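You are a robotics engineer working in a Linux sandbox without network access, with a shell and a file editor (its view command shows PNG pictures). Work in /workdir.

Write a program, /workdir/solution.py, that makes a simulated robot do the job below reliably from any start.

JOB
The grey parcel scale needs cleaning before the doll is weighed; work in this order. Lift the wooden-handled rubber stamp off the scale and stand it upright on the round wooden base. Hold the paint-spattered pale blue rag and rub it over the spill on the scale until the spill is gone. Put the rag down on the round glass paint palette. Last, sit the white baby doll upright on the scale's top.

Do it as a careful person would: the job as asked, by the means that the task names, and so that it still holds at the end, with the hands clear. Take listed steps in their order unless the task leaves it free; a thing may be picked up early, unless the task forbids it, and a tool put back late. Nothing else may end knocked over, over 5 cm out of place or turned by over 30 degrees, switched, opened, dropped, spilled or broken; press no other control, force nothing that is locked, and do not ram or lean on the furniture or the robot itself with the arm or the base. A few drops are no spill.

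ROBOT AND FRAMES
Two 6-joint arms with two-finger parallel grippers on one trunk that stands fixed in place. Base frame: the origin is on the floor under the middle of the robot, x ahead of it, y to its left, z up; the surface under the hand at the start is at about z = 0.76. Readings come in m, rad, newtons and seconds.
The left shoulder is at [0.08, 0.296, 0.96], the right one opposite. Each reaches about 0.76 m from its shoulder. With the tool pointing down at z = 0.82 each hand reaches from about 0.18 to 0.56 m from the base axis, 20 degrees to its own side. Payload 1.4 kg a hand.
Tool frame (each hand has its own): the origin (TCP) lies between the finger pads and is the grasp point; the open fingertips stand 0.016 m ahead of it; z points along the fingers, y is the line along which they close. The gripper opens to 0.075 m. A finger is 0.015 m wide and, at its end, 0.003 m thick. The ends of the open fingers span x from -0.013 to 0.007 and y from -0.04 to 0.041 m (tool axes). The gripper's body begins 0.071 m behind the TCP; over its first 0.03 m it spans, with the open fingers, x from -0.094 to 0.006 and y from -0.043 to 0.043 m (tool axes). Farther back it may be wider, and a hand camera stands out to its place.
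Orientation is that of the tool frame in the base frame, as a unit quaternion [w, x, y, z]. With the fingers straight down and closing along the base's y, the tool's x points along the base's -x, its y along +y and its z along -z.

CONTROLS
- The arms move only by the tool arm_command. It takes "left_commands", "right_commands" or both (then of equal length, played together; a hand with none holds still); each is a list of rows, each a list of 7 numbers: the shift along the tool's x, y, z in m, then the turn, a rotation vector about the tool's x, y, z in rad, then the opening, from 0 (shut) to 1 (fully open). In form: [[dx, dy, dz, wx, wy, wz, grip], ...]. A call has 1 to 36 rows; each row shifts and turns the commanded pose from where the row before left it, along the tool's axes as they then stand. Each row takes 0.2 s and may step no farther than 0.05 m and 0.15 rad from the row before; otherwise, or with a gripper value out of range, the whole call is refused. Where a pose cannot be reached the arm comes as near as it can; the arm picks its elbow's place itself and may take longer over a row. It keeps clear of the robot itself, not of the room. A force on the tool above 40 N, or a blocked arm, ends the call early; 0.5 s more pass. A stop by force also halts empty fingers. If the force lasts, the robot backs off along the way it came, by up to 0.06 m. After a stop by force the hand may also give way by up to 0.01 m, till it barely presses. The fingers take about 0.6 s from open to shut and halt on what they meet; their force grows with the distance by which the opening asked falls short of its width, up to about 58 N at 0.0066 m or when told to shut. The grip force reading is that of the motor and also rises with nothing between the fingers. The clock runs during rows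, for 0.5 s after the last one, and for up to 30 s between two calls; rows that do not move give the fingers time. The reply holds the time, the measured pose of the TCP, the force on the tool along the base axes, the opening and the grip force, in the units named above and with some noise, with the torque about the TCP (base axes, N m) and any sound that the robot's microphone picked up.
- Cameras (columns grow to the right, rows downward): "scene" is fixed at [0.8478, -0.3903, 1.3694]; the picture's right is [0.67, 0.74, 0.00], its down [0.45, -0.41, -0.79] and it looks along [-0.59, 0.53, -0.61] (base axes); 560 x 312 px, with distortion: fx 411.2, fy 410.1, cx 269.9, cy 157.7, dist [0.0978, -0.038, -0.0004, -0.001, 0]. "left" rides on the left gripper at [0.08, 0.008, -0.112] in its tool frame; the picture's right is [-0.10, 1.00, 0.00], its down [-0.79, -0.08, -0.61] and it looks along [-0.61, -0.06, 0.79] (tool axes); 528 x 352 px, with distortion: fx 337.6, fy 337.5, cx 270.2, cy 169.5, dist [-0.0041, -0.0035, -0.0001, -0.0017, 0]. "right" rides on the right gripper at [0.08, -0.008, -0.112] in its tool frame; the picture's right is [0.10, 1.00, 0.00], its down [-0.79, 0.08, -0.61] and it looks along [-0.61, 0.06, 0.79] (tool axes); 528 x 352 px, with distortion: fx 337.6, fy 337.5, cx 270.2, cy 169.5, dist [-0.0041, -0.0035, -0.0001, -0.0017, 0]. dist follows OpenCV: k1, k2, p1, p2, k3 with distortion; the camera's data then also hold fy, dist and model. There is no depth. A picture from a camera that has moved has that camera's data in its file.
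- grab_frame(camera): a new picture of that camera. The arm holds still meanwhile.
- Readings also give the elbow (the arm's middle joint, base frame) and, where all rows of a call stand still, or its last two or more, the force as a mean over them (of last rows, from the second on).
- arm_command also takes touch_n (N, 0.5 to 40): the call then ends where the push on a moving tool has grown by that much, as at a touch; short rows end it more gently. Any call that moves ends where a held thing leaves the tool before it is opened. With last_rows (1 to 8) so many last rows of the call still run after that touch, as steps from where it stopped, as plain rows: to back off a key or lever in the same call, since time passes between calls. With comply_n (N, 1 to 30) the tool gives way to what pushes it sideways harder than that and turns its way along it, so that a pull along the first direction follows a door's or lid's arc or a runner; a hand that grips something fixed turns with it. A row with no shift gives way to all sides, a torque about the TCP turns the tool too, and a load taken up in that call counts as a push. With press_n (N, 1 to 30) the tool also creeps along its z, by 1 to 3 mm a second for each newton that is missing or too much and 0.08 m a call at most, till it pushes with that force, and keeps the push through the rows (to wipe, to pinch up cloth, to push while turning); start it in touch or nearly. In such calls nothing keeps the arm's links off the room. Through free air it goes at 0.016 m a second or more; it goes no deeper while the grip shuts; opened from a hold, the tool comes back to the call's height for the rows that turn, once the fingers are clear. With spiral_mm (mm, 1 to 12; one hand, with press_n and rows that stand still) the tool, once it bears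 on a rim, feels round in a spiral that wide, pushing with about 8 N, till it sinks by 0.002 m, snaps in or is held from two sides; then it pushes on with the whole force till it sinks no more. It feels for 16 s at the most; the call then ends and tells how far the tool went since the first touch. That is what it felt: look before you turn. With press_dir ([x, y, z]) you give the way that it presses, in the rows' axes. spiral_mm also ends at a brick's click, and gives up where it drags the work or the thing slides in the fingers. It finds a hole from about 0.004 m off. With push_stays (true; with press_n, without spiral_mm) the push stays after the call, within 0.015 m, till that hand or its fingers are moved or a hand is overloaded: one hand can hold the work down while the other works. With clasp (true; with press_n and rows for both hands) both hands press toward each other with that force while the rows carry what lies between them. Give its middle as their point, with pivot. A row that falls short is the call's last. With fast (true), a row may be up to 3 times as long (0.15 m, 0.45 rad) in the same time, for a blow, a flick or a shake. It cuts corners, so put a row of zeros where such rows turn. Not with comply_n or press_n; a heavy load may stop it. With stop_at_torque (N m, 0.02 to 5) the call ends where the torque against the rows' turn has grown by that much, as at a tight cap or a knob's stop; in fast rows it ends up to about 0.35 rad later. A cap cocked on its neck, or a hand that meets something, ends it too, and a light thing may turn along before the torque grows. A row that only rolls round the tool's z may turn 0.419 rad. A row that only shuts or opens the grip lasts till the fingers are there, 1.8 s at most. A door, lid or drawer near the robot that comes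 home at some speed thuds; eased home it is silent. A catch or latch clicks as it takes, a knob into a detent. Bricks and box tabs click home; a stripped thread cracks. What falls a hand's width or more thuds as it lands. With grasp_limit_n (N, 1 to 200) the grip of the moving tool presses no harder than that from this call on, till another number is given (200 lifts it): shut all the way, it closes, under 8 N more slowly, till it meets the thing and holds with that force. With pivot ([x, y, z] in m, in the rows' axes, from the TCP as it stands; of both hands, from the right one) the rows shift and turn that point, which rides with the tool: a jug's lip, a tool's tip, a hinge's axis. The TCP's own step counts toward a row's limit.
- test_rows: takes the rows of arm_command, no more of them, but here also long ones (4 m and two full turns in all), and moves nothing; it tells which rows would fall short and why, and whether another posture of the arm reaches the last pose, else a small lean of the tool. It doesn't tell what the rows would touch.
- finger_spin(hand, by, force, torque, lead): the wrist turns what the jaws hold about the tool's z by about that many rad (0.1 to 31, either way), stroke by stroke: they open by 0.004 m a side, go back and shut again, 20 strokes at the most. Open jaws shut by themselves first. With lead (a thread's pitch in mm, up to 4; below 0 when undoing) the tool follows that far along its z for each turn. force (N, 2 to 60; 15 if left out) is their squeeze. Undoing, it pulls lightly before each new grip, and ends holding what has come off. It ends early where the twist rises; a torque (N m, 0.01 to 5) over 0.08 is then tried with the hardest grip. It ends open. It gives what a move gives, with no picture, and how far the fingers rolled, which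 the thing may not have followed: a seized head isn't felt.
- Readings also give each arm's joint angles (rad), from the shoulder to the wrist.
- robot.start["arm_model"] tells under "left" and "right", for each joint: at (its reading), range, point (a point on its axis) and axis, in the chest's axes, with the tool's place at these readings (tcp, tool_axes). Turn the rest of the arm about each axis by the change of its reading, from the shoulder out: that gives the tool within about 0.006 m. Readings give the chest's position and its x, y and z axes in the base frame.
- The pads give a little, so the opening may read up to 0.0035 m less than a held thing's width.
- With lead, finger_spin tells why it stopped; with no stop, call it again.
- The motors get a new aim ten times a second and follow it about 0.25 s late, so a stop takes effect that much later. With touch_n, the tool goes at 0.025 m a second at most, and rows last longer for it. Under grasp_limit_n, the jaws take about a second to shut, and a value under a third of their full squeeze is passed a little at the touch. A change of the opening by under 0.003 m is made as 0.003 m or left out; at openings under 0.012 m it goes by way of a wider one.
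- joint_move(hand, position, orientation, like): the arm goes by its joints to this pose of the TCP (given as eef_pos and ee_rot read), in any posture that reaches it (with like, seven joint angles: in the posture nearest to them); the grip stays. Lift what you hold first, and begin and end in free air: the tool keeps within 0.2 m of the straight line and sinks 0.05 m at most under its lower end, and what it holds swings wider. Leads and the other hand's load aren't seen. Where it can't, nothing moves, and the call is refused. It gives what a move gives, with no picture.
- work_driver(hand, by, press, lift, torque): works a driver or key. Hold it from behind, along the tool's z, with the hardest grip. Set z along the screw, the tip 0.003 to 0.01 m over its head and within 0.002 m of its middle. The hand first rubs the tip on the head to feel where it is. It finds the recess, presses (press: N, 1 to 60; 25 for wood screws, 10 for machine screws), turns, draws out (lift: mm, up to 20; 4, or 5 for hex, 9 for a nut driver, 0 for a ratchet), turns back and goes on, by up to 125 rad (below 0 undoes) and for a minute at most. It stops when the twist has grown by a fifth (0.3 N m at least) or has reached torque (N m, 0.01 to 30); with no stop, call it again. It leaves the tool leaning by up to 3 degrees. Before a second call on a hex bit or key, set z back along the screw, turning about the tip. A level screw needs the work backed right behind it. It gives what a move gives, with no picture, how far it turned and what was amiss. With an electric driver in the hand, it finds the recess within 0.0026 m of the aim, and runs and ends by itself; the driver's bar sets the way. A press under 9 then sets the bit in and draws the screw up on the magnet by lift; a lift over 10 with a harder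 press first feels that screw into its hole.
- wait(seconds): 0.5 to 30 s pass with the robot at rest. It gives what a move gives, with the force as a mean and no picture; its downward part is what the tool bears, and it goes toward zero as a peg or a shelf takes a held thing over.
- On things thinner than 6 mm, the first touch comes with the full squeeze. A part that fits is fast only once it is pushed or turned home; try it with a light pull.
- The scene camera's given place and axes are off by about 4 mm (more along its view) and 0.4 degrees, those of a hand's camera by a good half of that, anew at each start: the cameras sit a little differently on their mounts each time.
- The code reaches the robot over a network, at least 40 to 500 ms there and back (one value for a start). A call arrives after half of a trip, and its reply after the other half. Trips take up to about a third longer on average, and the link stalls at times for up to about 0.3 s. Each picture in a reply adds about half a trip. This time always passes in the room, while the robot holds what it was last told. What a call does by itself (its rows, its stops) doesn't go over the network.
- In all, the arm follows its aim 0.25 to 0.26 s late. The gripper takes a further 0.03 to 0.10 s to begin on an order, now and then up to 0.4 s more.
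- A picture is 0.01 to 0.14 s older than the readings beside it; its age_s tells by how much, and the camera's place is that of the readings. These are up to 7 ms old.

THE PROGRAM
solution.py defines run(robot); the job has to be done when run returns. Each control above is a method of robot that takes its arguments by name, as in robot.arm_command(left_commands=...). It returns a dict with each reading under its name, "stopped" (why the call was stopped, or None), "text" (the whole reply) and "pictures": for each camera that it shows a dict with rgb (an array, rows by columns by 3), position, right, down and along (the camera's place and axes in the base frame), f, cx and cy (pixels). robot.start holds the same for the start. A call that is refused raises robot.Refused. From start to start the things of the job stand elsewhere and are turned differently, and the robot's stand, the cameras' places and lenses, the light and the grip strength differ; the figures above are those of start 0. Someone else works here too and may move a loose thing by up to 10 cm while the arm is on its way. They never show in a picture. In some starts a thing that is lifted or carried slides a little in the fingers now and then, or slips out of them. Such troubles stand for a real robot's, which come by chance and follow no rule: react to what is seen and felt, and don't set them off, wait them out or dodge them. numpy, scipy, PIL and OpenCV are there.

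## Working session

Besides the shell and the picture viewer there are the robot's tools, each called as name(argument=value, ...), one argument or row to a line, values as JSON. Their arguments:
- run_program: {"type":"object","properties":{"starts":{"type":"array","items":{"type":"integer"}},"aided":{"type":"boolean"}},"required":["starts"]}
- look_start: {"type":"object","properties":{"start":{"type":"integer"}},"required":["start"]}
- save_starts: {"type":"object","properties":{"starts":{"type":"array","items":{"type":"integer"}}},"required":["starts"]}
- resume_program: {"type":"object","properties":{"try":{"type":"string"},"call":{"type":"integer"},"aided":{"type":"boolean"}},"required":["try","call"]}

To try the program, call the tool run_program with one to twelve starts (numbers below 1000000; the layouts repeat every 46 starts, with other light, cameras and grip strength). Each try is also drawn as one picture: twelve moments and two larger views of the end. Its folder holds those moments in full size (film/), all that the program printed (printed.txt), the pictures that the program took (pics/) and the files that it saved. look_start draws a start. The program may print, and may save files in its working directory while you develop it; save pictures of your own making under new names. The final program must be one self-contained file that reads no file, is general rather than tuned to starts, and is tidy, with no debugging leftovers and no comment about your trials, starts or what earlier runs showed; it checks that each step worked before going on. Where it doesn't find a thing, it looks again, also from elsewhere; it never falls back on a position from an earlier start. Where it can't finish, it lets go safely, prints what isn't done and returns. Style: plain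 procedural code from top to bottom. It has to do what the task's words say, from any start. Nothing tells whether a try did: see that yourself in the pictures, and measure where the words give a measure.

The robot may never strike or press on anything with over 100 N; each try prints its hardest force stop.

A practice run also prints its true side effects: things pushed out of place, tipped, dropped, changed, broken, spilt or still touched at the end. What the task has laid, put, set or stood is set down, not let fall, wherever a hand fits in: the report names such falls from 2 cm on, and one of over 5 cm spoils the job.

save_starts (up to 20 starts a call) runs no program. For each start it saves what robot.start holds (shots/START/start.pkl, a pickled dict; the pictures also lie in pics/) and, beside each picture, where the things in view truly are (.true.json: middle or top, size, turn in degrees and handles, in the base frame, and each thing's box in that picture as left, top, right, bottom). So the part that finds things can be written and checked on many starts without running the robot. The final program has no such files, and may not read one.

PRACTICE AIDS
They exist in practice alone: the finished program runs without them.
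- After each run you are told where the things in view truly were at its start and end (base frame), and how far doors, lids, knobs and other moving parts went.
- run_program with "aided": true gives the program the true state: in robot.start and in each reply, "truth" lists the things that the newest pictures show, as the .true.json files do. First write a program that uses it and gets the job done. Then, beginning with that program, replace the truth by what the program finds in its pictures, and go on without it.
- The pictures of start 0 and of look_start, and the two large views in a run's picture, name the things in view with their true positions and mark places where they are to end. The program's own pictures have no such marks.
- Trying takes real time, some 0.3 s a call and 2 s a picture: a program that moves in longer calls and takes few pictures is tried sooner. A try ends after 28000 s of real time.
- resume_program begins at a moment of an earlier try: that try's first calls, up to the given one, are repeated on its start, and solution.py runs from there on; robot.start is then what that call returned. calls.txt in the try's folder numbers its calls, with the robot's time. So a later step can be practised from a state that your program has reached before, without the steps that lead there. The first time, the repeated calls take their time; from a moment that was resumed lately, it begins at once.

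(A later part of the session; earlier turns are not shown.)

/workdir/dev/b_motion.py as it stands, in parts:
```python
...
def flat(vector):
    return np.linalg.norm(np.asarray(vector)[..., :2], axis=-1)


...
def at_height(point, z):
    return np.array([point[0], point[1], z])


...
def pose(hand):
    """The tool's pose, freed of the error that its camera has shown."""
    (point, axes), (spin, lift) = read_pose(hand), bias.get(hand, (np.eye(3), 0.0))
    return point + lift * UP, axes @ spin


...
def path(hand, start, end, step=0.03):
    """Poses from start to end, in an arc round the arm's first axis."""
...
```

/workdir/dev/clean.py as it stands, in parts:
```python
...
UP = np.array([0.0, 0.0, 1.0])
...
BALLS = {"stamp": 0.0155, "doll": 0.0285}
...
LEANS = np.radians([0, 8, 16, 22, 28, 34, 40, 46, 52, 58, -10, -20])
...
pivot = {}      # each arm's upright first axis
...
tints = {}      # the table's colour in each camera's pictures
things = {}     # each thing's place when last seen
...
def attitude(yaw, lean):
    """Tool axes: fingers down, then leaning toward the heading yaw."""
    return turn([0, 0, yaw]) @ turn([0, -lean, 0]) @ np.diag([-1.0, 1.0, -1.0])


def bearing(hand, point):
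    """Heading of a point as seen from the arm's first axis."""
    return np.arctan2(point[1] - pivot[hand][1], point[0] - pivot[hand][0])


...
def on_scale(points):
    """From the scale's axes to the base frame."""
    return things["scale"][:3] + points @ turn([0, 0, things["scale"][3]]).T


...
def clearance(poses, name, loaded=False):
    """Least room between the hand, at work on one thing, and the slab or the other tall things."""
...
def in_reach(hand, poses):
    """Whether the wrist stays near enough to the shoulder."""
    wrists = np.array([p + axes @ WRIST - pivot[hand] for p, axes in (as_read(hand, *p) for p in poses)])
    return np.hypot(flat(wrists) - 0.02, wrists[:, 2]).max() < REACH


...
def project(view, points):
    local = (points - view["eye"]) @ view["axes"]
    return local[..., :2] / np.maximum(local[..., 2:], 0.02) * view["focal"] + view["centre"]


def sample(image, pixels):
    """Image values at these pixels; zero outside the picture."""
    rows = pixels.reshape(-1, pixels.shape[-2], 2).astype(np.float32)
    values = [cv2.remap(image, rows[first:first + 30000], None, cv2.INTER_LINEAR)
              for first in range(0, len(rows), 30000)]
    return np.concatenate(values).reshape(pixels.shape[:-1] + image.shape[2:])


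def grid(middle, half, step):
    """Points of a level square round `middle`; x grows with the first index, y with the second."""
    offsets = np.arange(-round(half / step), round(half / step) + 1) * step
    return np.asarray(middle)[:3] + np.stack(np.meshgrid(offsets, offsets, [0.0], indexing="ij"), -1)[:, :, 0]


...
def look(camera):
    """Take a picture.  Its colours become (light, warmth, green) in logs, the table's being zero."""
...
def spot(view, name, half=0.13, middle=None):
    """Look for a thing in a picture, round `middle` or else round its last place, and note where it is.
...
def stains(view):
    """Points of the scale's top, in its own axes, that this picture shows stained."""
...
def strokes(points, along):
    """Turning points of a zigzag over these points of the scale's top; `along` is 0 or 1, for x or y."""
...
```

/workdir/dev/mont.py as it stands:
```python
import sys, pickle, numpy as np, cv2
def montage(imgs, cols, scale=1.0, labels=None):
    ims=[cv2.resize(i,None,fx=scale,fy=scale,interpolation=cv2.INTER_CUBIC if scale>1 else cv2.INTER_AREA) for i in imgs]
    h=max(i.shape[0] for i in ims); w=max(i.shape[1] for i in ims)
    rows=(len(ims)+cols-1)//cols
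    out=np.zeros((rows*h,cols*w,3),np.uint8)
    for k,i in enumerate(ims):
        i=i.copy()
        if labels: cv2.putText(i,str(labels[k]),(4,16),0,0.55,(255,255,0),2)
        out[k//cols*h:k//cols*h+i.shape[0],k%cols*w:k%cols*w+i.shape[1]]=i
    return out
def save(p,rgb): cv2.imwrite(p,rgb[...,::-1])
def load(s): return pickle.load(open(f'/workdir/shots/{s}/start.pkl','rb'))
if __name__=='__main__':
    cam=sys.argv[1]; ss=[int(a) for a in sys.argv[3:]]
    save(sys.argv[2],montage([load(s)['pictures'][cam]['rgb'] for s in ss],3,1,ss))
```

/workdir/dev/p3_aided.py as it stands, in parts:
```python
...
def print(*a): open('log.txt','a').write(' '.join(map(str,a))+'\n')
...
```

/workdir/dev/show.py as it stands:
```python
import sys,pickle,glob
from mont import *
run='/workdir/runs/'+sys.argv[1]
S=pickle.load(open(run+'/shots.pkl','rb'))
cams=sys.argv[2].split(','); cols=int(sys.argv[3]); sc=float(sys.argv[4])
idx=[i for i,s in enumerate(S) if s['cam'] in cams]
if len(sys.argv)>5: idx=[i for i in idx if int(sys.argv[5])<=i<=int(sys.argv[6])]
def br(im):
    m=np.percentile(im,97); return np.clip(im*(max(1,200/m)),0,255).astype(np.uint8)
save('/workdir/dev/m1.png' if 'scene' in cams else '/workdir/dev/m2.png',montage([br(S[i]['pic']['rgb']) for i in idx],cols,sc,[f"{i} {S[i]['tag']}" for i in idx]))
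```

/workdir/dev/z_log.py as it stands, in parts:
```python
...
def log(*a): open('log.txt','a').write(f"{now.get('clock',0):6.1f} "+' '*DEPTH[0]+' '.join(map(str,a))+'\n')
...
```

```bash
cd /workdir/dev; cat > off.py <<'E'
import pickle,glob,sys,time
from mont import *
exec(open('/workdir/dev/clean.py').read())
pivot.update(left=np.array([0.06,0.3,0.96]),right=np.array([0.06,-0.3,0.96]))
TN=dict(scale='parcel scale',base='display base',palette='glass lid palette',rag='paint rag',stamp='rubber stamp',doll='doll head')
def shots(run): return pickle.load(open(f'/workdir/runs/{run}/shots.pkl','rb'))
class Fake:
    def grab_frame(s,camera): return {'pictures':{camera:s.pic}}
robot=Fake()
def state(s):
    for d,k in ((now,'r'),(bias,'bias'),(held,'held'),(things,'things')): d.clear(); d.update(s[k])
    tints.clear(); tints.update({k:list(v) for k,v in s['tints'].items()})
def view_of(s):
    state(s); robot.pic=s['pic']; return look(s['cam'])
def true(s,name):
    for t in s['truth']:
        if t['name']==TN[name] and 'top' not in t: return np.array(t['handles'][0] if name in BALLS else t['centre'])
def br(im):
    m=np.percentile(im,97); return np.clip(im*(max(1,200/m)),0,255).astype(np.uint8)
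E
python - <<'E'
exec(open('off.py').read())
for run,i,j in (('011_start4604',20,21),('011_start9205',21,22)):
    S=shots(run); v=view_of(S[j]); spot(v,'scale'); pts=stains(v); v=view_of(S[i]); spot(v,'scale')
    corners=on_scale(strokes(pts,1)); middle=corners.mean(0); P=[middle+0.15*UP,*(corners[[0,1,-2,-1]]+0.015*UP)]
    print(np.round(P,3).tolist(),{k:v.round(3).tolist() for k,v in things.items()})
    for lean in LEANS[:5]:
        print(round(lean,2),[(round(clearance([(p,attitude(bearing('left',P[0])+t,lean)) for p in P],'rag'),3),bool(in_reach('left',[(p,attitude(bearing('left',P[0])+t,lean)) for p in P]))) for t in (0,.3,-.3,.6,-.6)])
E
grep -n "test_rows" /workdir/runs/011_start4604/calls.txt | sed -n '8,14p' | cut -c1-200; python show.py 011_start462 scene,right,left 4 0.6 0 17
```

```text
[[0.344, 0.07, 0.924], [0.293, 0.128, 0.789], [0.294, 0.012, 0.789], [0.395, 0.128, 0.789], [0.396, 0.012, 0.789]] {'scale': [0.332, 0.07, 0.774, 0.008], 'base': [0.448, -0.122, 0.775, -0.034], 'palette': [0.533, 0.311, 0.773, -0.019], 'rag': [0.305, 0.313, 0.763, 0.045], 'doll': [0.219, -0.084, 0.85, -0.658], 'stamp': [0.444, -0.124, 0.833, 0.0]}
0.0 [(np.float64(0.0), True), (np.float64(0.003), True), (np.float64(0.004), True), (np.float64(0.012), True), (np.float64(0.004), True)]
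0.14 [(np.float64(0.0), True), (np.float64(0.002), True), (np.float64(0.005), True), (np.float64(0.01), True), (np.float64(0.01), True)]
0.28 [(np.float64(0.001), True), (np.float64(0.002), True), (np.float64(0.006), True), (np.float64(0.009), True), (np.float64(0.013), True)]
0.38 [(np.float64(0.001), True), (np.float64(0.001), True), (np.float64(0.007), True), (np.float64(0.003), True), (np.float64(0.012), True)]
0.49 [(np.float64(0.001), True), (np.float64(-0.002), True), (np.float64(0.006), True), (np.float64(-0.002), True), (np.float64(0.011), True)]
[[0.34, 0.119, 0.929], [0.288, 0.177, 0.794], [0.289, 0.061, 0.794], [0.392, 0.177, 0.794], [0.392, 0.061, 0.794]] {'scale': [0.327, 0.119, 0.779, 0.003], 'base': [0.572, -0.046, 0.774, 0.11], 'palette': [0.519, 0.361, 0.773, 0.072], 'rag': [0.309, 0.365, 0.761, 0.02], 'doll': [0.385, -0.034, 0.852, -0.668], 'stamp': [0.582, -0.038, 0.825, 0.0]}
0.0 [(np.float64(-0.013), True), (np.float64(-0.018), True), (np.float64(-0.007), True), (np.float64(-0.019), True), (np.float64(-0.019), True)]
0.14 [(np.float64(-0.014), True), (np.float64(-0.018), True), (np.float64(-0.006), True), (np.float64(-0.018), True), (np.float64(-0.006), True)]
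0.28 [(np.float64(-0.014), True), (np.float64(-0.019), True), (np.float64(-0.005), True), (np.float64(-0.018), True), (np.float64(0.004), True)]
0.38 [(np.float64(-0.015), True), (np.float64(-0.019), True), (np.float64(-0.007), True), (np.float64(-0.017), True), (np.float64(0.005), True)]
0.49 [(np.float64(-0.016), True), (np.float64(-0.02), True), (np.float64(-0.008), True), (np.float64(-0.017), True), (np.float64(0.003), True)]
67:67 80.8 s test_rows
71:71 86.4 s test_rows
74:74 89.0 s test_rows
91:91 105.4 s test_rows
97:97 114.8 s test_rows
101:101 120.4 s test_rows
107:107 130.1 s test_rows
```

View /workdir/dev/m1.png

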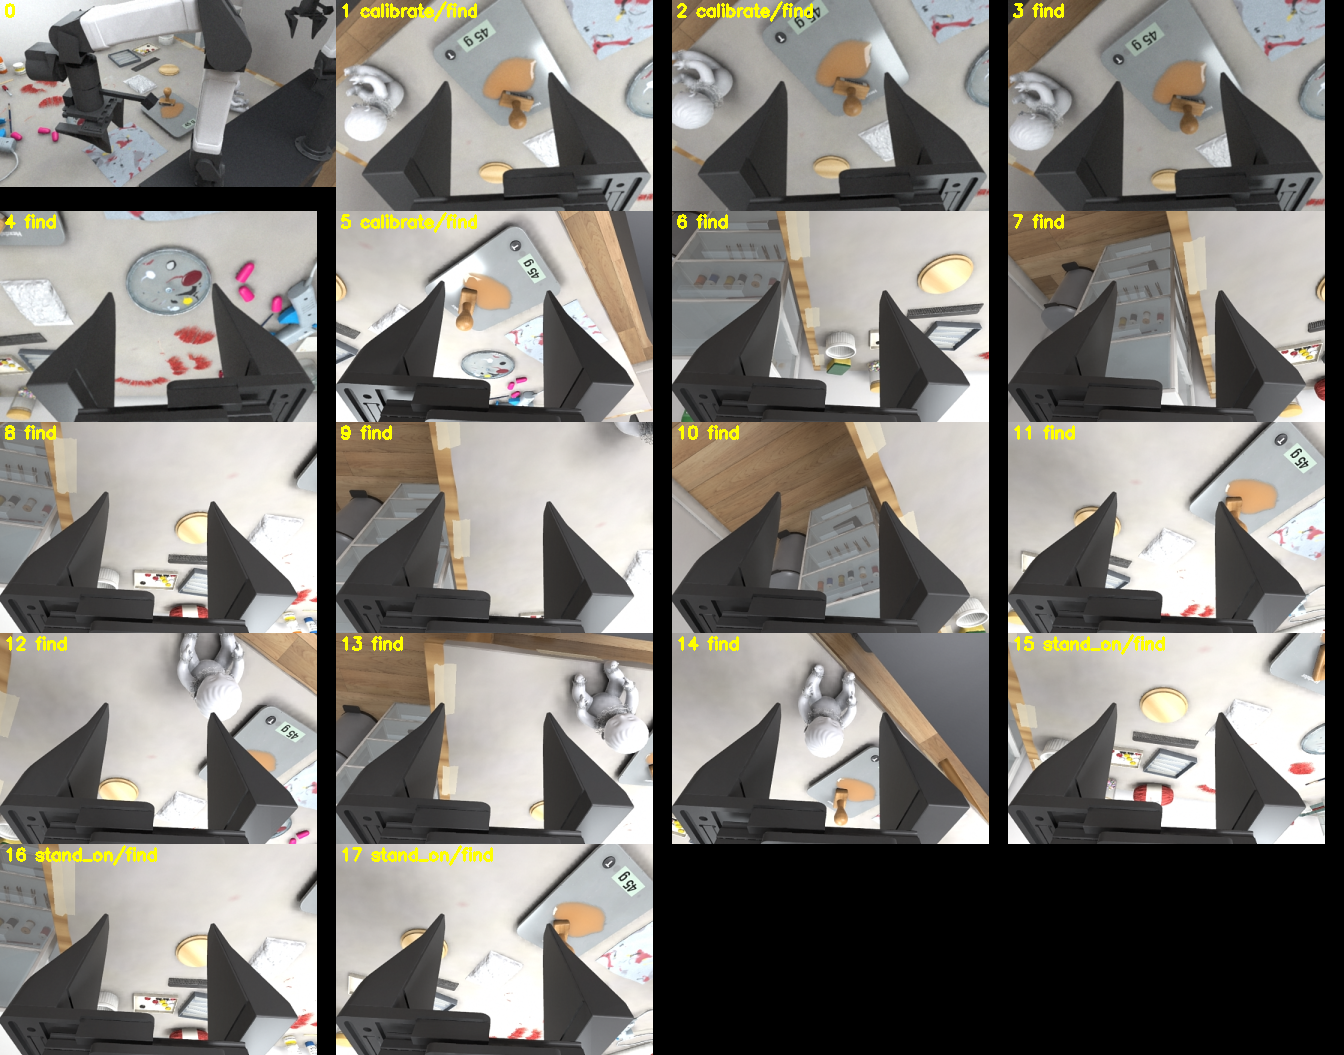

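```bash
cd /workdir/dev; cat > t_col.py <<'E'
exec(open('off.py').read())
import os
for run in sorted(glob.glob('/workdir/runs/01*')):
    run=os.path.basename(run); S=shots(run); out=[]
    for i,s in enumerate(S):
        if s['cam']=='scene' and i>0 or 'find' not in s['tag'] and i>0: continue
        T=true(s,'base'); st=true(s,'stamp')
        if T is None or flat(T-st)<0.1: continue
        v=view_of(s); px=project(v,grid(at_height(T,0.772),0.02,0.005)); 
        if (sample(v['clear'],px)>0.9).mean()<0.9: continue
        c=np.median(sample(v['colour'],px).reshape(-1,3),0); rgb=np.median(sample(s['pic']['rgb'],px).reshape(-1,3),0)
        out.append(f"{s['cam'][0]}{i} {c.round(2).tolist()} {rgb.astype(int).tolist()} T{np.exp(tints[s['cam']][-1][0]):.0f}")
    print(run,' | '.join(out[:1]+out[-2:]))
E
python t_col.py 2>&1 | sed 's/0000000[0-9]*//g; s/9999999[0-9]*/9/g' | python -c "
import sys,re
for l in sys.stdin: print(re.sub(r'-?\d+\.\d+',lambda m:f'{float(m.group()):.2f}',l),end='')"
cd /workdir/runs; for s in 46006 92007 460008 920009 470 931; do echo == $s; grep -E "MISS|< inspect_scale|STOP|SOUND|< grasp|< look_past" 011_start$s/log.txt | cut -c1-75 | awk '{printf "%s %s %s %s %s; ",$2,$3,$4,$5,$9}'; echo; done
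```

```text
010_start1 s0 [0.12, 0.34, 0.06] [215, 184, 136] T157 | l1 [0.11, 0.38, 0.06] [190, 173, 132] T146 | r5 [0.20, 0.26, 0.06] [252, 223, 174] T177
010_start14 s0 [0.42, -0.04, -0.01] [210, 207, 202] T137 | r7 [0.29, 0.27, 0.05] [231, 197, 149] T144 | r8 [0.24, 0.27, 0.05] [248, 211, 160] T162
011_start460008 s0 [0.10, 0.35, 0.06] [190, 171, 136] T149 | r4 [0.15, 0.35, 0.06] [156, 144, 117] T121 | r5 [0.16, 0.32, 0.05] [181, 167, 138] T140
011_start46006 s0 [0.15, 0.34, 0.06] [204, 173, 126] T143 | r4 [0.28, 0.34, 0.05] [235, 204, 156] T150 | r5 [0.18, 0.30, 0.05] [234, 207, 162] T167
011_start4604 s0 [0.11, 0.32, 0.05] [193, 167, 125] T146 | r5 [0.20, 0.30, 0.05] [191, 164, 125] T131 | r6 [0.02, 0.33, 0.05] [156, 132, 98] T127
011_start462 s0 [0.10, 0.36, 0.07] [217, 195, 150] T170 | r15 [0.06, 0.20, 0.09] [255, 254, 201] T223 | r16 [0.06, 0.27, 0.10] [255, 241, 186] T214
011_start470 s0 [0.11, 0.37, 0.07] [203, 172, 125] T146 | l1 [-1.19, 0.00, -0.01] [39, 37, 36] T132 | r5 [0.18, 0.29, 0.05] [204, 179, 136] T145
011_start920009 s0 [0.18, 0.35, 0.06] [198, 166, 124] T136 | r14 [0.21, 0.29, 0.05] [218, 192, 153] T154 | r15 [0.10, 0.32, 0.05] [213, 186, 147] T166
011_start92007 s0 [0.07, 0.37, 0.07] [193, 166, 126] T150 | r4 [0.22, 0.35, 0.06] [193, 176, 137] T137 | r5 [0.12, 0.32, 0.05] [174, 159, 127] T137
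011_start9205 s0 [0.14, 0.34, 0.07] [211, 183, 129] T152 | r6 [0.20, 0.27, 0.05] [234, 193, 141] T154 | r7 [0.18, 0.28, 0.05] [250, 206, 151] T169
011_start923 s0 [0.08, 0.36, 0.06] [205, 178, 136] T160 | r41 [0.16, 0.31, 0.05] [230, 205, 161] T171 | r47 [0.15, 0.32, 0.05] [198, 177, 139] T148
011_start931 s0 [0.15, 0.29, 0.04] [185, 163, 134] T139 | r4 [0.24, 0.32, 0.05] [175, 156, 126] T121 | r5 [0.19, 0.30, 0.05] [160, 144, 118] T118
== 46006
< grasp True tcp op; < look_past_load True tcp op; < inspect_scale <(5813, 3)> 0.977]; < look_past_rag True tcp op; < inspect_scale [] tcp op; < look_past_rag True tcp op; MISS palette #24 scene 0.4; < grasp True tcp op; < look_past_load True tcp op; MISS doll #34 right 0.39; < grasp True tcp op; < look_past_load True tcp op; MISS doll #43 right 0.39; < grasp True tcp op; < look_past_load True tcp op; MISS doll #51 right 0.37; < grasp True tcp op; < look_past_load True tcp op; MISS doll #61 right 0.38; < grasp True tcp op; < look_past_load True tcp op; 
== 92007
< grasp True tcp op; < look_past_load True tcp op; < grasp True tcp op; < look_past_load True tcp op; < inspect_scale <(5904, 3)> 0.974]; < look_past_rag True tcp op; < inspect_scale [] tcp op; < look_past_rag True tcp op; < grasp True tcp op; < look_past_load True tcp op; 
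== 460008
< grasp True tcp op; < look_past_load True tcp op; < inspect_scale <(5706, 3)> 0.98]; < look_past_rag True tcp op; < inspect_scale [] tcp op; < look_past_rag True tcp op; MISS palette #24 scene 0.39; < grasp True tcp op; < look_past_load True tcp op; 
== 920009
< grasp True tcp op; < look_past_load True tcp op; MISS stamp #13 right 0.36; MISS stamp #19 right 0.48; < grasp True tcp op; < look_past_load True tcp op; < inspect_scale <(5630, 3)> 0.977]; < look_past_rag True tcp op; < inspect_scale [] tcp op; < look_past_rag True tcp op; < grasp True tcp op; < look_past_load True tcp op; 
== 470
MISS stamp #6 right 0.36; < grasp True tcp op; < look_past_load True tcp op; < inspect_scale <(5783, 3)> 0.977]; < look_past_rag True tcp op; < inspect_scale <(4, 3)> 0.978]; < look_past_rag True tcp op; < grasp True tcp op; < look_past_load True tcp op; < look_past_load True tcp op; < look_past_load True tcp op; MISS doll #40 right 0.25; < grasp True tcp op; < look_past_load True tcp op; 
== 931
< grasp True tcp op; < look_past_load True tcp op; < inspect_scale <(5679, 3)> 0.977]; < look_past_rag True tcp op; < inspect_scale [] tcp op; < look_past_rag True tcp op; < grasp True tcp op; < look_past_load True tcp op; MISS doll #36 right 0.38; < grasp True tcp op; < look_past_load True tcp op; MISS doll #44 right 0.4; < grasp True tcp op; < look_past_load True tcp op; 
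```

```bash
cd /workdir/dev; cat > pick.py <<'E'
exec(open('/workdir/dev/off.py').read())
cols=int(sys.argv[1]); sc=float(sys.argv[2]); ims=[];labs=[]
for a in sys.argv[3:]:
    run,idx=a.split(':'); S=shots(run.replace('_','_start'))
    for i in idx.split(','): ims.append(S[int(i)]['pic']['rgb']); labs.append(f"{run} {i} {S[int(i)]['tag']}")
save('/workdir/dev/m2.png',montage(ims,cols,sc,labs))
E
python pick.py 3 0.9 011_46006:34 011_920009:13,19 011_470:6,40 011_931:36; cd ../runs; sed -n '/> stands_on right doll/,$p' 011_start46006/log.txt | head -16 | cut -c1-170;  sed -n '/> stands_on right stamp/,$p' 011_start92007/log.txt | head -7 | cut -c1-170; sed -n '/> stands_on right stamp/,$p' 011_start920009/log.txt | head -12 | cut -c1-170; grep -A3 "> has_moved scale" 011_start470/log.txt | cut -c1-170 | grep -E "spot|MISS"
```

```text
 271.8  > stands_on right doll scale 0.030
 271.8   > find scale right
 275.6    spot scale #34 right [0.289, 0.113, 0.778, -0.003] r [0.83] other 0.32 shift [ 3 -6  6] err [ 9 -7  9] 1.3s
 275.6   < find view 
 275.6   MISS doll #34 right  r [] other 0.39 shift None err None 1.8s
 275.6  < stands_on False tcp [0.229, 0.009, 0.979] op 0.0747 0.1 Fz -1.8
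 275.6  > find scale right
 278.8   spot scale #35 right [0.29, 0.112, 0.779, -0.007] r [0.85] other 0.12 shift [ 1 -1  1] err [10 -8 10] 0.7s
 278.8  < find view 
 278.8  > find doll right
 283.0   spot doll #36 right [0.271, -0.245, 0.861, -0.096] r [0.67] other None shift [-6 -5 12] err [-2 -6  1] 0.9s
 283.0  < find view 
 283.0  > plan_carry right doll scale
 283.0  < plan_carry (0.279,<(3, 3)>) tcp [0.213, -0.256, 0.977] op 0.0747 0.0 Fz 1.3
 283.0  > grasp right doll <(3, 3)>
 286.9   spot doll #37 right [0.278, -0.241, 0.853, -0.612] r [0.77] other None shift [ 6  4 -8] err [ 5 -2 -7] 0.8s
  65.9  > stands_on right stamp base 0.020
  65.9   > find base right
  68.3    spot base #14 right [0.552, -0.185, 0.776, 0.061] r [0.68] other 0.08 shift [-23 -14   2] err [-3 -2 10] 0.2s
  68.3   < find view 
  68.3   spot stamp #14 right [0.57, -0.172, 0.832, -0.0] r [1.0] other 0.48 shift [-1 -6 -8] err [ 3  1 -1] 0.4s
  68.3  < stands_on False tcp [0.428, -0.207, 0.975] op 0.0749 0.1 Fz -0.7
  68.3  > find base right
  77.6  > stands_on right stamp base 0.020
  77.6   > find base right
  80.9    spot base #13 right [0.641, -0.082, 0.776, 0.018] r [0.8] other 0.11 shift [-12  -7   3] err [-3 -2 10] 0.2s
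  80.9   < find view 
  80.9   MISS stamp #13 right  r [] other 0.36 shift None err None 0.4s
  80.9  < stands_on False tcp [0.455, -0.149, 0.974] op 0.0748 0.0 Fz -4.7
  80.9  > find base right
  83.0   spot base #14 right [0.642, -0.084, 0.776, 0.006] r [0.81] other 0.09 shift [ 1 -1  0] err [-2 -4 10] 0.2s
  83.0  < find view 
  83.0  > find stamp right
  85.2   spot stamp #15 right [0.524, 0.104, 0.832, -0.0] r [0.98] other None shift [14  6 -6] err [13 13 -7] 0.7s
  85.2  < find view 
 124.6   spot scale #22 scene [0.285, 0.074, 0.775, 0.012] r [0.49] other 0.15 shift [ 1 10 -5] err [5 4 6] 0.4s
 221.1    spot scale #35 scene [0.312, 0.084, 0.787, 3.148] r [0.49] other 0.21 shift [37  8 10] err [32 14 18] 0.5s
 229.0    spot scale #37 scene [0.308, 0.085, 0.786, 3.158] r [0.46] other 0.15 shift [32  9  8] err [28 15 17] 0.5s
 237.0    spot scale #39 scene [0.309, 0.084, 0.787, 3.154] r [0.49] other 0.22 shift [32  8  9] err [29 14 18] 0.6s
 296.4    spot scale #49 scene [0.304, 0.079, 0.784, 3.156] r [0.51] other 0.24 shift [28  3  7] err [24  9 15] 0.7s
```

View /workdir/dev/m2.png

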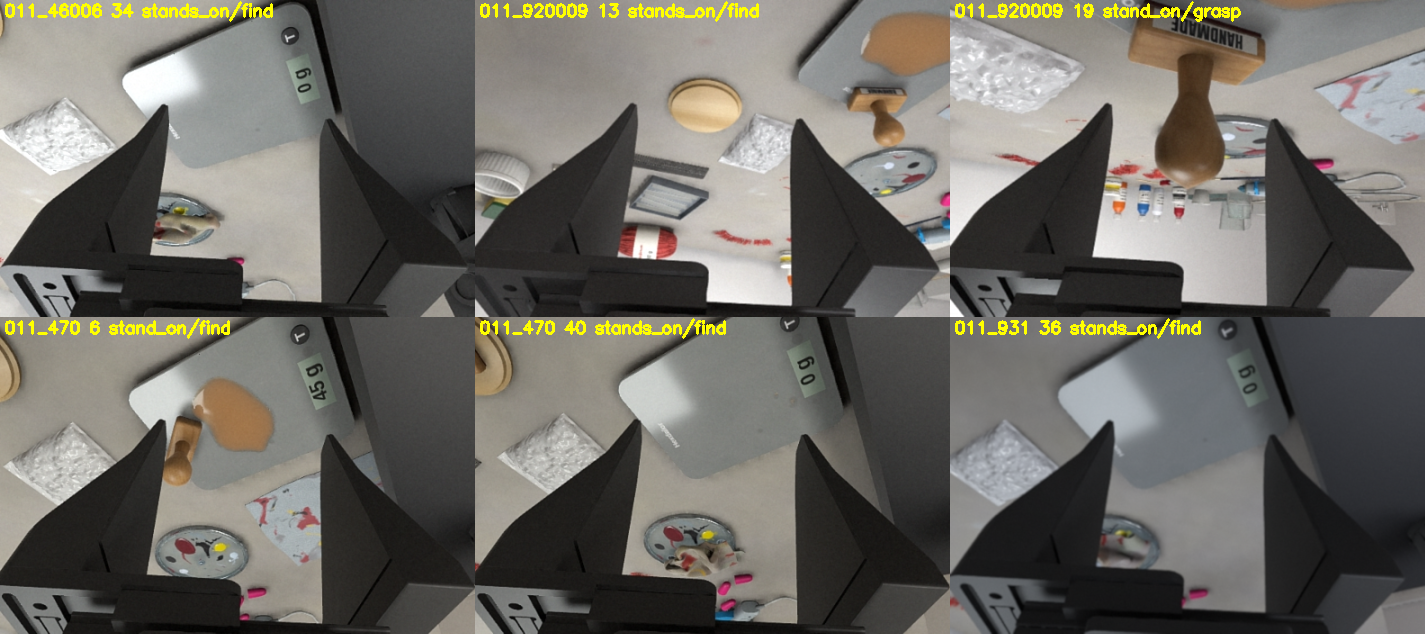

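```bash
cd /workdir/runs; for s in 46006 931 920009 92007; do echo == $s; grep -E -A8 "> carry_over" 011_start$s/log.txt | grep -E "carry_over|spot|MISS|has_moved [TF]" | cut -c1-150 | sed -n '1,10p'; done; grep -E "< plan_carry" 011_start*/log.txt | awk '{print $1,$5}' | cut -c10-16,25-50 | tr '\n' ' '
```

```text
== 46006
  59.6  > carry_over right base 0.279 [-0.006, 0.001, 0.002]
  65.3    spot base #11 right [0.494, -0.103, 0.774, -0.376] r [0.81] other 0.05 shift [-1  0  1] err [ -2 -10   8] 0.2s
  70.4    spot base #12 scene [0.508, -0.088, 0.773, 0.026] r [0.68] other 0.09 shift [14 15 -1] err [12  5  7] 0.2s
  70.4   < has_moved False 
  70.4  < carry_over True tcp [0.49, -0.099, 0.861] op 0.0303 27.5 Fz -0.6 rubber stamp:[0.488, -0.094, 0.841] tilt 1 baby doll:[0.277, -0.239, 0.795]
 240.8  > carry_over right scale 0.279 [0.011, 0.007, -0.018]
 247.5    spot scale #33 right [0.286, 0.118, 0.772, 6.272] r [0.76] other 0.24 shift [-4  6 -6] err [ 6 -2  3] 1.1s
 247.5  < carry_over False tcp [0.281, -0.051, 0.905] op 0.0536 28.1 Fz -1.8 rubber stamp:[0.491, -0.093, 0.811] tilt 0 baby doll:[0.276, -0.049, 0.84
 303.4  > carry_over right scale 0.279 [0.007, 0.006, -0.009]
 308.7    spot scale #42 right [0.286, 0.118, 0.772, 6.272] r [0.75] other 0.19 shift [-4  6 -7] err [ 6 -2  3] 1.0s
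== 931
  54.5  > carry_over right base 0.279 [-0.001, 0.001, 0.003]
  59.7    spot base #12 right [0.497, -0.209, 0.771, -0.474] r [0.79] other 0.04 shift [ 2 -3 -2] err [ -1 -14   5] 0.3s
  64.2    spot base #13 scene [0.496, -0.203, 0.774, 0.018] r [0.67] other 0.08 shift [0 6 3] err [-2 -8  8] 0.2s
  64.2   < has_moved False 
  64.2  < carry_over True tcp [0.496, -0.208, 0.862] op 0.0302 27.9 Fz -0.3 rubber stamp:[0.491, -0.203, 0.841] tilt 1 baby doll:[0.269, -0.201, 0.795
 222.8  > carry_over right scale 0.140 [0.008, 0.007, -0.009]
 227.2    spot scale #35 right [0.286, 0.053, 0.777, 0.016] r [0.75] other 0.09 shift [-9  6 -5] err [  6 -17   8] 0.7s
 227.2  < carry_over False tcp [0.271, -0.113, 0.903] op 0.0542 27.4 Fz 0.0 rubber stamp:[0.497, -0.201, 0.811] tilt 0 baby doll:[0.266, -0.092, 0.842
 272.5  > carry_over right scale 0.140 [0.008, 0.007, -0.011]
 276.8    spot scale #43 right [0.286, 0.053, 0.777, 0.015] r [0.74] other 0.18 shift [-10   6  -5] err [  6 -17   8] 0.6s
== 920009
  52.3  > carry_over right base 0.698 [-0.005, 0.003, 0.0]
  57.1    spot base #12 right [0.653, -0.076, 0.772, 0.555] r [0.62] other 0.18 shift [12  8 -3] err [9 4 6] 0.2s
  57.1  < carry_over False tcp [0.498, -0.017, 0.867] op 0.0304 26.8 Fz -0.5 rubber stamp:[0.496, -0.021, 0.846] tilt 0 baby doll:[0.304, -0.191, 0.79
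 106.6  > carry_over right base 0.698 [-0.014, -0.007, 0.008]
 111.2    spot base #20 right [0.652, -0.076, 0.773, 0.473] r [0.62] other 0.28 shift [10  8 -3] err [8 4 7] 0.2s
 115.6    spot base #21 scene [0.654, -0.07, 0.774, -0.022] r [0.7] other 0.2 shift [2 6 1] err [10 10  8] 0.2s
 115.6   < has_moved False 
 115.6  < carry_over True tcp [0.636, -0.078, 0.86] op 0.0304 27.5 Fz 0.6 rubber stamp:[0.637, -0.079, 0.835] tilt 1 baby doll:[0.304, -0.191, 0.795] 
 268.9  > carry_over right scale 0.489 [0.006, 0.007, -0.003]
 274.2    spot scale #40 right [0.43, 0.074, 0.779, 0.001] r [0.89] other 0.0 shift [-2  1  1] err [ 0  4 10] 0.5s
== 92007
  45.9  > carry_over right base 0.593 [-0.011, -0.003, 0.017]
  50.5    spot base #12 right [0.575, -0.17, 0.775, 0.264] r [0.75] other 0.12 shift [24 12  1] err [20 13  9] 0.6s
  54.7    spot base #13 scene [0.563, -0.175, 0.772, 0.055] r [0.79] other 0.06 shift [-12  -4  -2] err [8 8 6] 0.2s
  54.7   < has_moved False 
  54.7  < carry_over True tcp [0.564, -0.168, 0.86] op 0.0304 28.0 Fz -0.1 rubber stamp:[0.56, -0.174, 0.831] tilt 1 baby doll:[0.325, -0.243, 0.795] 
  87.3  > carry_over right base 0.279 [-0.007, 0.002, 0.017]
  91.5    spot base #22 right [0.552, -0.174, 0.779, -0.143] r [0.8] other 0.49 shift [ 1 12  3] err [-3  9 13] 0.2s
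  94.8    spot base #23 scene [0.562, -0.175, 0.773, 0.142] r [0.7] other 0.24 shift [10 -1 -6] err [7 8 7] 0.2s
  94.8   < has_moved False 
  94.8  < carry_over True tcp [0.545, -0.17, 0.86] op 0.0306 27.6 Fz -0.6 rubber stamp:[0.544, -0.176, 0.83] tilt 1 baby doll:[0.325, -0.243, 0.795] t
460008/ (0.384,<(3, 460008/ (0.279,<(3, 46006/l(0.279,<(3, 46006/l(0.279,<(3, 46006/l(0.279,<(3, 46006/l(0.279,<(3, 46006/l(0.279,<(3, 46006/l(0.279,<(3, 4604/lo0.279,<(3, 470/log.140,<(3, 470/log.140,<(3, 470/log.140,<(3, 920009/ (0.698,<(3, 920009/ (0.698,<(3, 920009/ (0.489,<(3, 92007/l(0.593,<(3, 92007/l(0.279,<(3, 92007/l(0.384,<(3, 9205/lo0.593,<(3, 923/log.279,<(3, 923/log.279,<(3, 923/log.279,<(3, 923/log.279,<(3, 923/log.279,<(3, 923/log.279,<(3, 931/log.279,<(3, 931/log.140,<(3, 931/log.140,<(3, 931/log.140,<(3, 
```

```bash
cd /workdir/dev; cat > t_place.py <<'E'
import re,glob,sys,numpy as np,pickle
def vec(s): return np.array([float(x) for x in re.findall(r'-?\d+\.?\d*(?:e-?\d+)?',s)])
def rot(a,v): return np.array([np.cos(a)*v[0]-np.sin(a)*v[1],np.sin(a)*v[0]+np.cos(a)*v[1]])
bear=lambda p,y=-0.3: np.arctan2(p[1]-y,p[0]-0.06)
rows=[]
for f in sorted(sum([glob.glob(f'/workdir/runs/{p}*/log.txt') for p in sys.argv[1:]],[])):
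    L=open(f).read().split('\n'); est={}; tr={}
    for l in L:
        m=re.search(r'spot (\w+) #\d+ (\w+) (\[.*?\]) r .* err (\[.*?\])',l)
        if m:
            p=vec(m[3]); t=p[:2]-vec(m[4])[:2]/1e3
            if m[1]=='scale': p=p.copy(); p[0]+=0.018; t[0]+=0.018
            est[m[1],m[2]]=p[:2]; tr[m[1]]=t
        m=re.search(r'> carry_over right (\w+) ([\d.-]+) (\[.*?\])',l)
        if m: tg=m[1]; lean=float(m[2]); off=vec(m[3])[:2]; first=est[tg,'right']; ok=False; org=tr['stamp' if tg=='base' else 'doll']
        m=re.search(r'< carry_over True tcp (\[.*?\])',l)
        if m: tcp=vec(m[1])[:2]; ok=True; second=est[tg,'right']; scene=est.get((tg,'scene'),second)
        m=re.search(r'< set_down .* rubber stamp:(\[.*?\]).*baby doll:(\[.*?\])',l)
        if m and ok:
            end=vec(m[1 if tg=='base' else 2])[:2]; ideal=tcp+tr[tg]-end; b=bear(tcp); o=rot(b-bear(org),off); ok=False
            r=[rot(-b,x-ideal)*1e3 for x in (first,first+o,second,second+o,scene+o)]
            rows.append(r); print(f.split('/')[-2][4:],tg,lean,*[x.round().astype(int) for x in r])
rows=np.array(rows); print('first, first+o, second, second+o, scene+o'); print('mean',rows.mean(0).round(1).tolist()); print('std',rows.std(0).round(1).tolist())
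E
python t_place.py 011; python - <<'E'
exec(open('/workdir/dev/off.py').read())
import os
for run in sorted(glob.glob('/workdir/runs/01*')):
    S=shots(os.path.basename(run))
    for i,s in enumerate(S):
        if s['tag']=='lay_rag/has_moved':
            state(s); p,a=pose('left'); T=true(s,'palette'); end=true(S[i+1],'rag')
            print(os.path.basename(run),'lean',round(np.arccos(-a[2,2]),2),'est',(1e3*(things['palette'][:2]-T[:2])).round(),'tcp',(1e3*(p-T)).round(),'hang',(1e3*(true(s,'rag')-T)).round(),'end',(1e3*(end-T)).round())
E
```

```text
start460008 base 0.384 [-5  0] [-2  1] [-3  1] [0 2] [1 5]
start460008 scale 0.279 [-15   0] [-8  3] [-9  3] [-2  6] [0 7]
start46006 base 0.279 [-2 -4] [-4  2] [-3 -3] [-5  2] [14 10]
start46006 scale 0.279 [ 8 -6] [ 7 -1] [12  1] [11  6] [9 2]
start4604 base 0.279 [-4 -6] [-11  -2] [ 0 -5] [-8 -1] [-6 -1]
start470 base 0.14 [ 3 -4] [ 1 -1] [ 7 -3] [6 1] [14  3]
start470 scale 0.14 [-7  0] [-3 -4] [-7  2] [-3 -3] [ 15 -25]
start920009 base 0.698 [ 9 -5] [-7 -2] [21 -2] [6 2] [10  7]
start920009 scale 0.489 [-3 -4] [6 0] [-4 -3] [4 1] [ 9 -4]
start92007 base 0.593 [-2 -4] [-12   1] [24  2] [14  6] [1 5]
start92007 base 0.279 [-6 -8] [-12  -4] [-2  4] [-8  7] [1 4]
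start92007 scale 0.384 [-12 -13] [ -9 -11] [-10 -13] [ -7 -10] [-10 -21]
start9205 base 0.593 [  1 -12] [-1 -4] [ 0 -7] [-1  1] [ 8 19]
start931 base 0.279 [-3 -3] [-2 -1] [-1 -7] [-1 -5] [-1  1]
start931 scale 0.14 [-8  2] [-3  1] [-9 13] [-4 13] [ 0 23]
first, first+o, second, second+o, scene+o
mean [[-3.1, -4.4], [-4.2, -1.4], [1.1, -1.1], [0.0, 1.9], [4.4, 2.2]]
std [[6.3, 4.1], [5.8, 3.3], [10.2, 5.8], [6.6, 5.4], [7.2, 12.0]]
010_start1 lean 0.01 est [-12.   1.] tcp [-24.  -2. 141.] hang [-23.  -4.  74.] end [-22.  -5.  19.]
010_start14 lean 0.0 est [-19.  12.] tcp [-29.   9. 147.] hang [-24.   2.  86.] end [-24.  -7.  18.]
011_start460008 lean 0.15 est [-19.  12.] tcp [-18.  12. 147.] hang [-13.   7.  89.] end [-13.  27.  19.]
011_start46006 lean 0.02 est [-19.   5.] tcp [-20.   5. 140.] hang [-15.   8.  81.] end [-15.  -8.  19.]
011_start470 lean 0.0 est [-5. 16.] tcp [ -5.  14. 147.] hang [-4. 20. 83.] end [-5. 31. 14.]
011_start920009 lean 0.6 est [-10.  11.] tcp [ -9.  11. 147.] hang [ 2. 11. 89.] end [ 2. 31. 18.]
011_start92007 lean 0.6 est [-17.  12.] tcp [-14.  12. 147.] hang [ 2. 13. 89.] end [-3. 19. 21.]
011_start931 lean 0.0 est [-16.   8.] tcp [-17.   8. 145.] hang [-10.   9.  86.] end [-10.  12.  20.]
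```

```bash
cd /workdir/dev; cat > t_err.py <<'E'
import re,glob,sys,numpy as np,collections
def vec(s): return np.array([float(x) for x in re.findall(r'-?\d+\.?\d*(?:e-?\d+)?',s)])
D=collections.defaultdict(list); R=collections.defaultdict(list); O=collections.defaultdict(list)
for f in sorted(sum([glob.glob(f'/workdir/runs/{p}*/log.txt') for p in sys.argv[1:]],[])):
    st=[]; seen=set()
    for l in open(f):
        m=re.search(r'> (\w+)',l)
        if m and 'MOVED' not in l: st.append(m[1])
        if re.search(r' < \w+',l): st.pop()
        m=re.search(r'spot (\w+) #\d+ (\w+) (\[.*?\]) r (\[.*?\]) other (\S+) .* err (\[.*?\])',l)
        if m:
            k=(m[1],m[2],st[-1] if st else '')
            R[k].append(vec(m[4])[0]); O[k].append(float(m[5]) if m[5]!='None' else 0)
            if k not in seen: D[k].append(vec(m[6])); seen.add(k)
for k in sorted(D):
    e=np.array(D[k]); print(k,len(e),'med',np.median(e,0).round().astype(int),'mad',(1.5*np.median(abs(e-np.median(e,0)),0)).round().astype(int),'max',abs(e).max(0).astype(int),'rating min/med',min(R[k]),round(np.median(R[k]),2),'other',max(O[k]))
E
python t_err.py 01; grep -h "< calibrate" ../runs/01*/log.txt | cut -c26-70 | paste - - 
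```

```text
('base', 'right', 'carry_over') 2 med [-3 -8  6] mad [6 5 1] max [ 7 11  6] rating min/med 0.6 0.7 other 0.07
('base', 'right', 'find') 11 med [-3 -7  7] mad [2 4 2] max [ 7 24 10] rating min/med 0.6 0.74 other 0.17
('base', 'right', 'look_past_load') 8 med [ 0 -3  6] mad [ 2 10  4] max [20 14  9] rating min/med 0.62 0.74 other 0.49
('base', 'scene', '') 11 med [4 6 7] mad [3 8 2] max [14 14  9] rating min/med 0.73 0.86 other 0.39
('base', 'scene', 'has_moved') 9 med [7 5 7] mad [8 4 2] max [12 10  8] rating min/med 0.53 0.7 other 0.25
('doll', 'right', 'find') 12 med [ 0 -2  0] mad [ 4  4 10] max [20 16 10] rating min/med 0.6 0.7 other 0.5
('doll', 'right', 'grasp') 8 med [ 5  0 -7] mad [3 4 3] max [ 9  7 10] rating min/med 0.51 0.75 other 0.79
('doll', 'right', 'stands_on') 8 med [10  8  0] mad [ 6 10  1] max [19 19  8] rating min/med 0.61 0.72 other 0.68
('doll', 'scene', '') 11 med [5 1 0] mad [3 6 0] max [393 229   1] rating min/med 0.56 0.94 other 0.63
('palette', 'left', 'find') 12 med [-9  5  5] mad [4 3 0] max [12 10  5] rating min/med 0.51 0.62 other 0.26
('palette', 'left', 'look_past_rag') 8 med [-16  12   5] mad [4 3 0] max [19 16  6] rating min/med 0.49 0.57 other 0.19
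('palette', 'scene', '') 11 med [5 7 5] mad [3 6 0] max [23 13  6] rating min/med 0.49 0.76 other 0.49
('palette', 'scene', 'has_moved') 6 med [6 8 5] mad [7 5 0] max [13 12  5] rating min/med 0.36 0.42 other 0.1
('rag', 'left', 'find') 10 med [-1  4  2] mad [3 3 1] max [10 10  3] rating min/med 0.4 0.48 other 0.37
('rag', 'left', 'take_rag') 10 med [2 4 2] mad [4 4 1] max [ 7 12  3] rating min/med 0.46 0.52 other 0.38
('rag', 'scene', '') 11 med [1 3 1] mad [2 3 0] max [14  7  1] rating min/med 0.4 0.51 other 0.36
('rag', 'scene', 'has_moved') 9 med [2 1 1] mad [8 6 0] max [13  8  1] rating min/med 0.25 0.34 other 0.24
('scale', 'left', 'find') 12 med [ 0 -2  6] mad [3 5 4] max [ 8 13  9] rating min/med 0.63 0.77 other 0.61
('scale', 'left', 'look_past_rag') 10 med [0 0 9] mad [3 2 2] max [ 5  6 10] rating min/med 0.68 0.8 other 0.54
('scale', 'right', 'carry_over') 2 med [ 8 -3  8] mad [4 6 2] max [11  7 10] rating min/med 0.54 0.56 other -0.0
('scale', 'right', 'find') 12 med [ 2 -1 12] mad [ 8 13  4] max [16 22 15] rating min/med 0.67 0.83 other 0.67
('scale', 'right', 'inspect_scale') 10 med [ 4 -5 12] mad [10 10  2] max [19 23 14] rating min/med 0.73 0.84 other 0.38
('scale', 'right', 'look_past_load') 6 med [1 3 8] mad [6 6 4] max [ 6 17 11] rating min/med 0.72 0.75 other 0.27
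('scale', 'scene', '') 10 med [2 2 7] mad [2 5 2] max [11  8 10] rating min/med 0.5 0.66 other 0.36
('scale', 'scene', 'has_moved') 8 med [6 4 6] mad [4 7 2] max [19  9 10] rating min/med 0.32 0.5 other 0.27
('stamp', 'right', 'find') 11 med [10  3 -1] mad [ 8 10  2] max [18 18  7] rating min/med 0.97 1.0 other 0.86
('stamp', 'right', 'grasp') 11 med [ 5 -1  1] mad [8 8 4] max [16 17 11] rating min/med 0.79 1.0 other 0.57
('stamp', 'right', 'stands_on') 10 med [ 4 -2 -2] mad [6 6 2] max [16 13  8] rating min/med 0.94 1.0 other 0.52
ias [-0.5  0.3 -4.8] 0.0030	ias [1.3 1.9 0.1] 0.0000
ias [ 0.6  2.1 -0. ] 0.0043	ias [ 2.5 -0.  -0.2] -0.0025
ias [-1.2  2.8  1.2] 0.0032	ias [ 1.4 -1.4 -2.5] 0.0043
ias [-1.   0.7  2.6] -0.0002	ias [ 1.1 -1.9  5.6] -0.0018
ias [ 1.4  1.6 -1.8] 0.0045	ias [1.  1.2 0.3] -0.0007
ias [ 1.  -0.6 -0. ] 0.0074	ias [-0.8 -0.1  0.1] -0.0050
ias [1.1 3.9 6.6] 0.0089	ias [1.9 1.8 5.4] -0.0032
ias [0.6 2.2 1. ] 0.0001	ias [-0.6  1.3  2.5] -0.0058
ias [-1.3 -1.  -0.6] 0.0064	ias [-1.   4.4  1.6] -0.0045
ias [1.  1.1 2.5] 0.0034	ias [-1.  -4.3  3.2] 0.0010
ias [-2.7 -3.5  2.7] -0.0002	ias [ 0.5 -1.3 -2.9] -0.0042
ias [-3.3  2.2  0.8] 0.0002	ias [ 0.4 -6.5  0.8] 0.0001
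```

```bash
cd /workdir/dev; cat > v_lay.py <<'E'
exec(open('/workdir/dev/off.py').read())
import os
ims=[];ims2=[];ims3=[]
for run in sorted(glob.glob('/workdir/runs/01*')):
    S=shots(os.path.basename(run))
    for i,s in enumerate(S):
        if s['tag']=='lay_rag':
            for t,out in ((s,ims),([x for x in S if x['cam']=='left' and x['tag']=='find'][-1],ims2)):
                v=view_of(t); 
                if t is not s: spot(v,'palette')
                px=project(v,grid(at_height(things['palette'],0.775),0.15,0.0015))
                out.append((br(sample(t['pic']['rgb'],px))*(0.5+0.5*sample(v['clear'],px)[...,None])).astype(np.uint8))
                if t is s:
                    c=sample(v['colour'],px); ims3.append(np.clip(128+np.dstack([c[...,1]*400,c[...,0]*120,-c[...,1]*400]),0,255).astype(np.uint8))
save('/workdir/dev/m2.png',montage(ims2+ims+ims3,len(ims),1.0))
E
python v_lay.py
```

```text
(no output)
```

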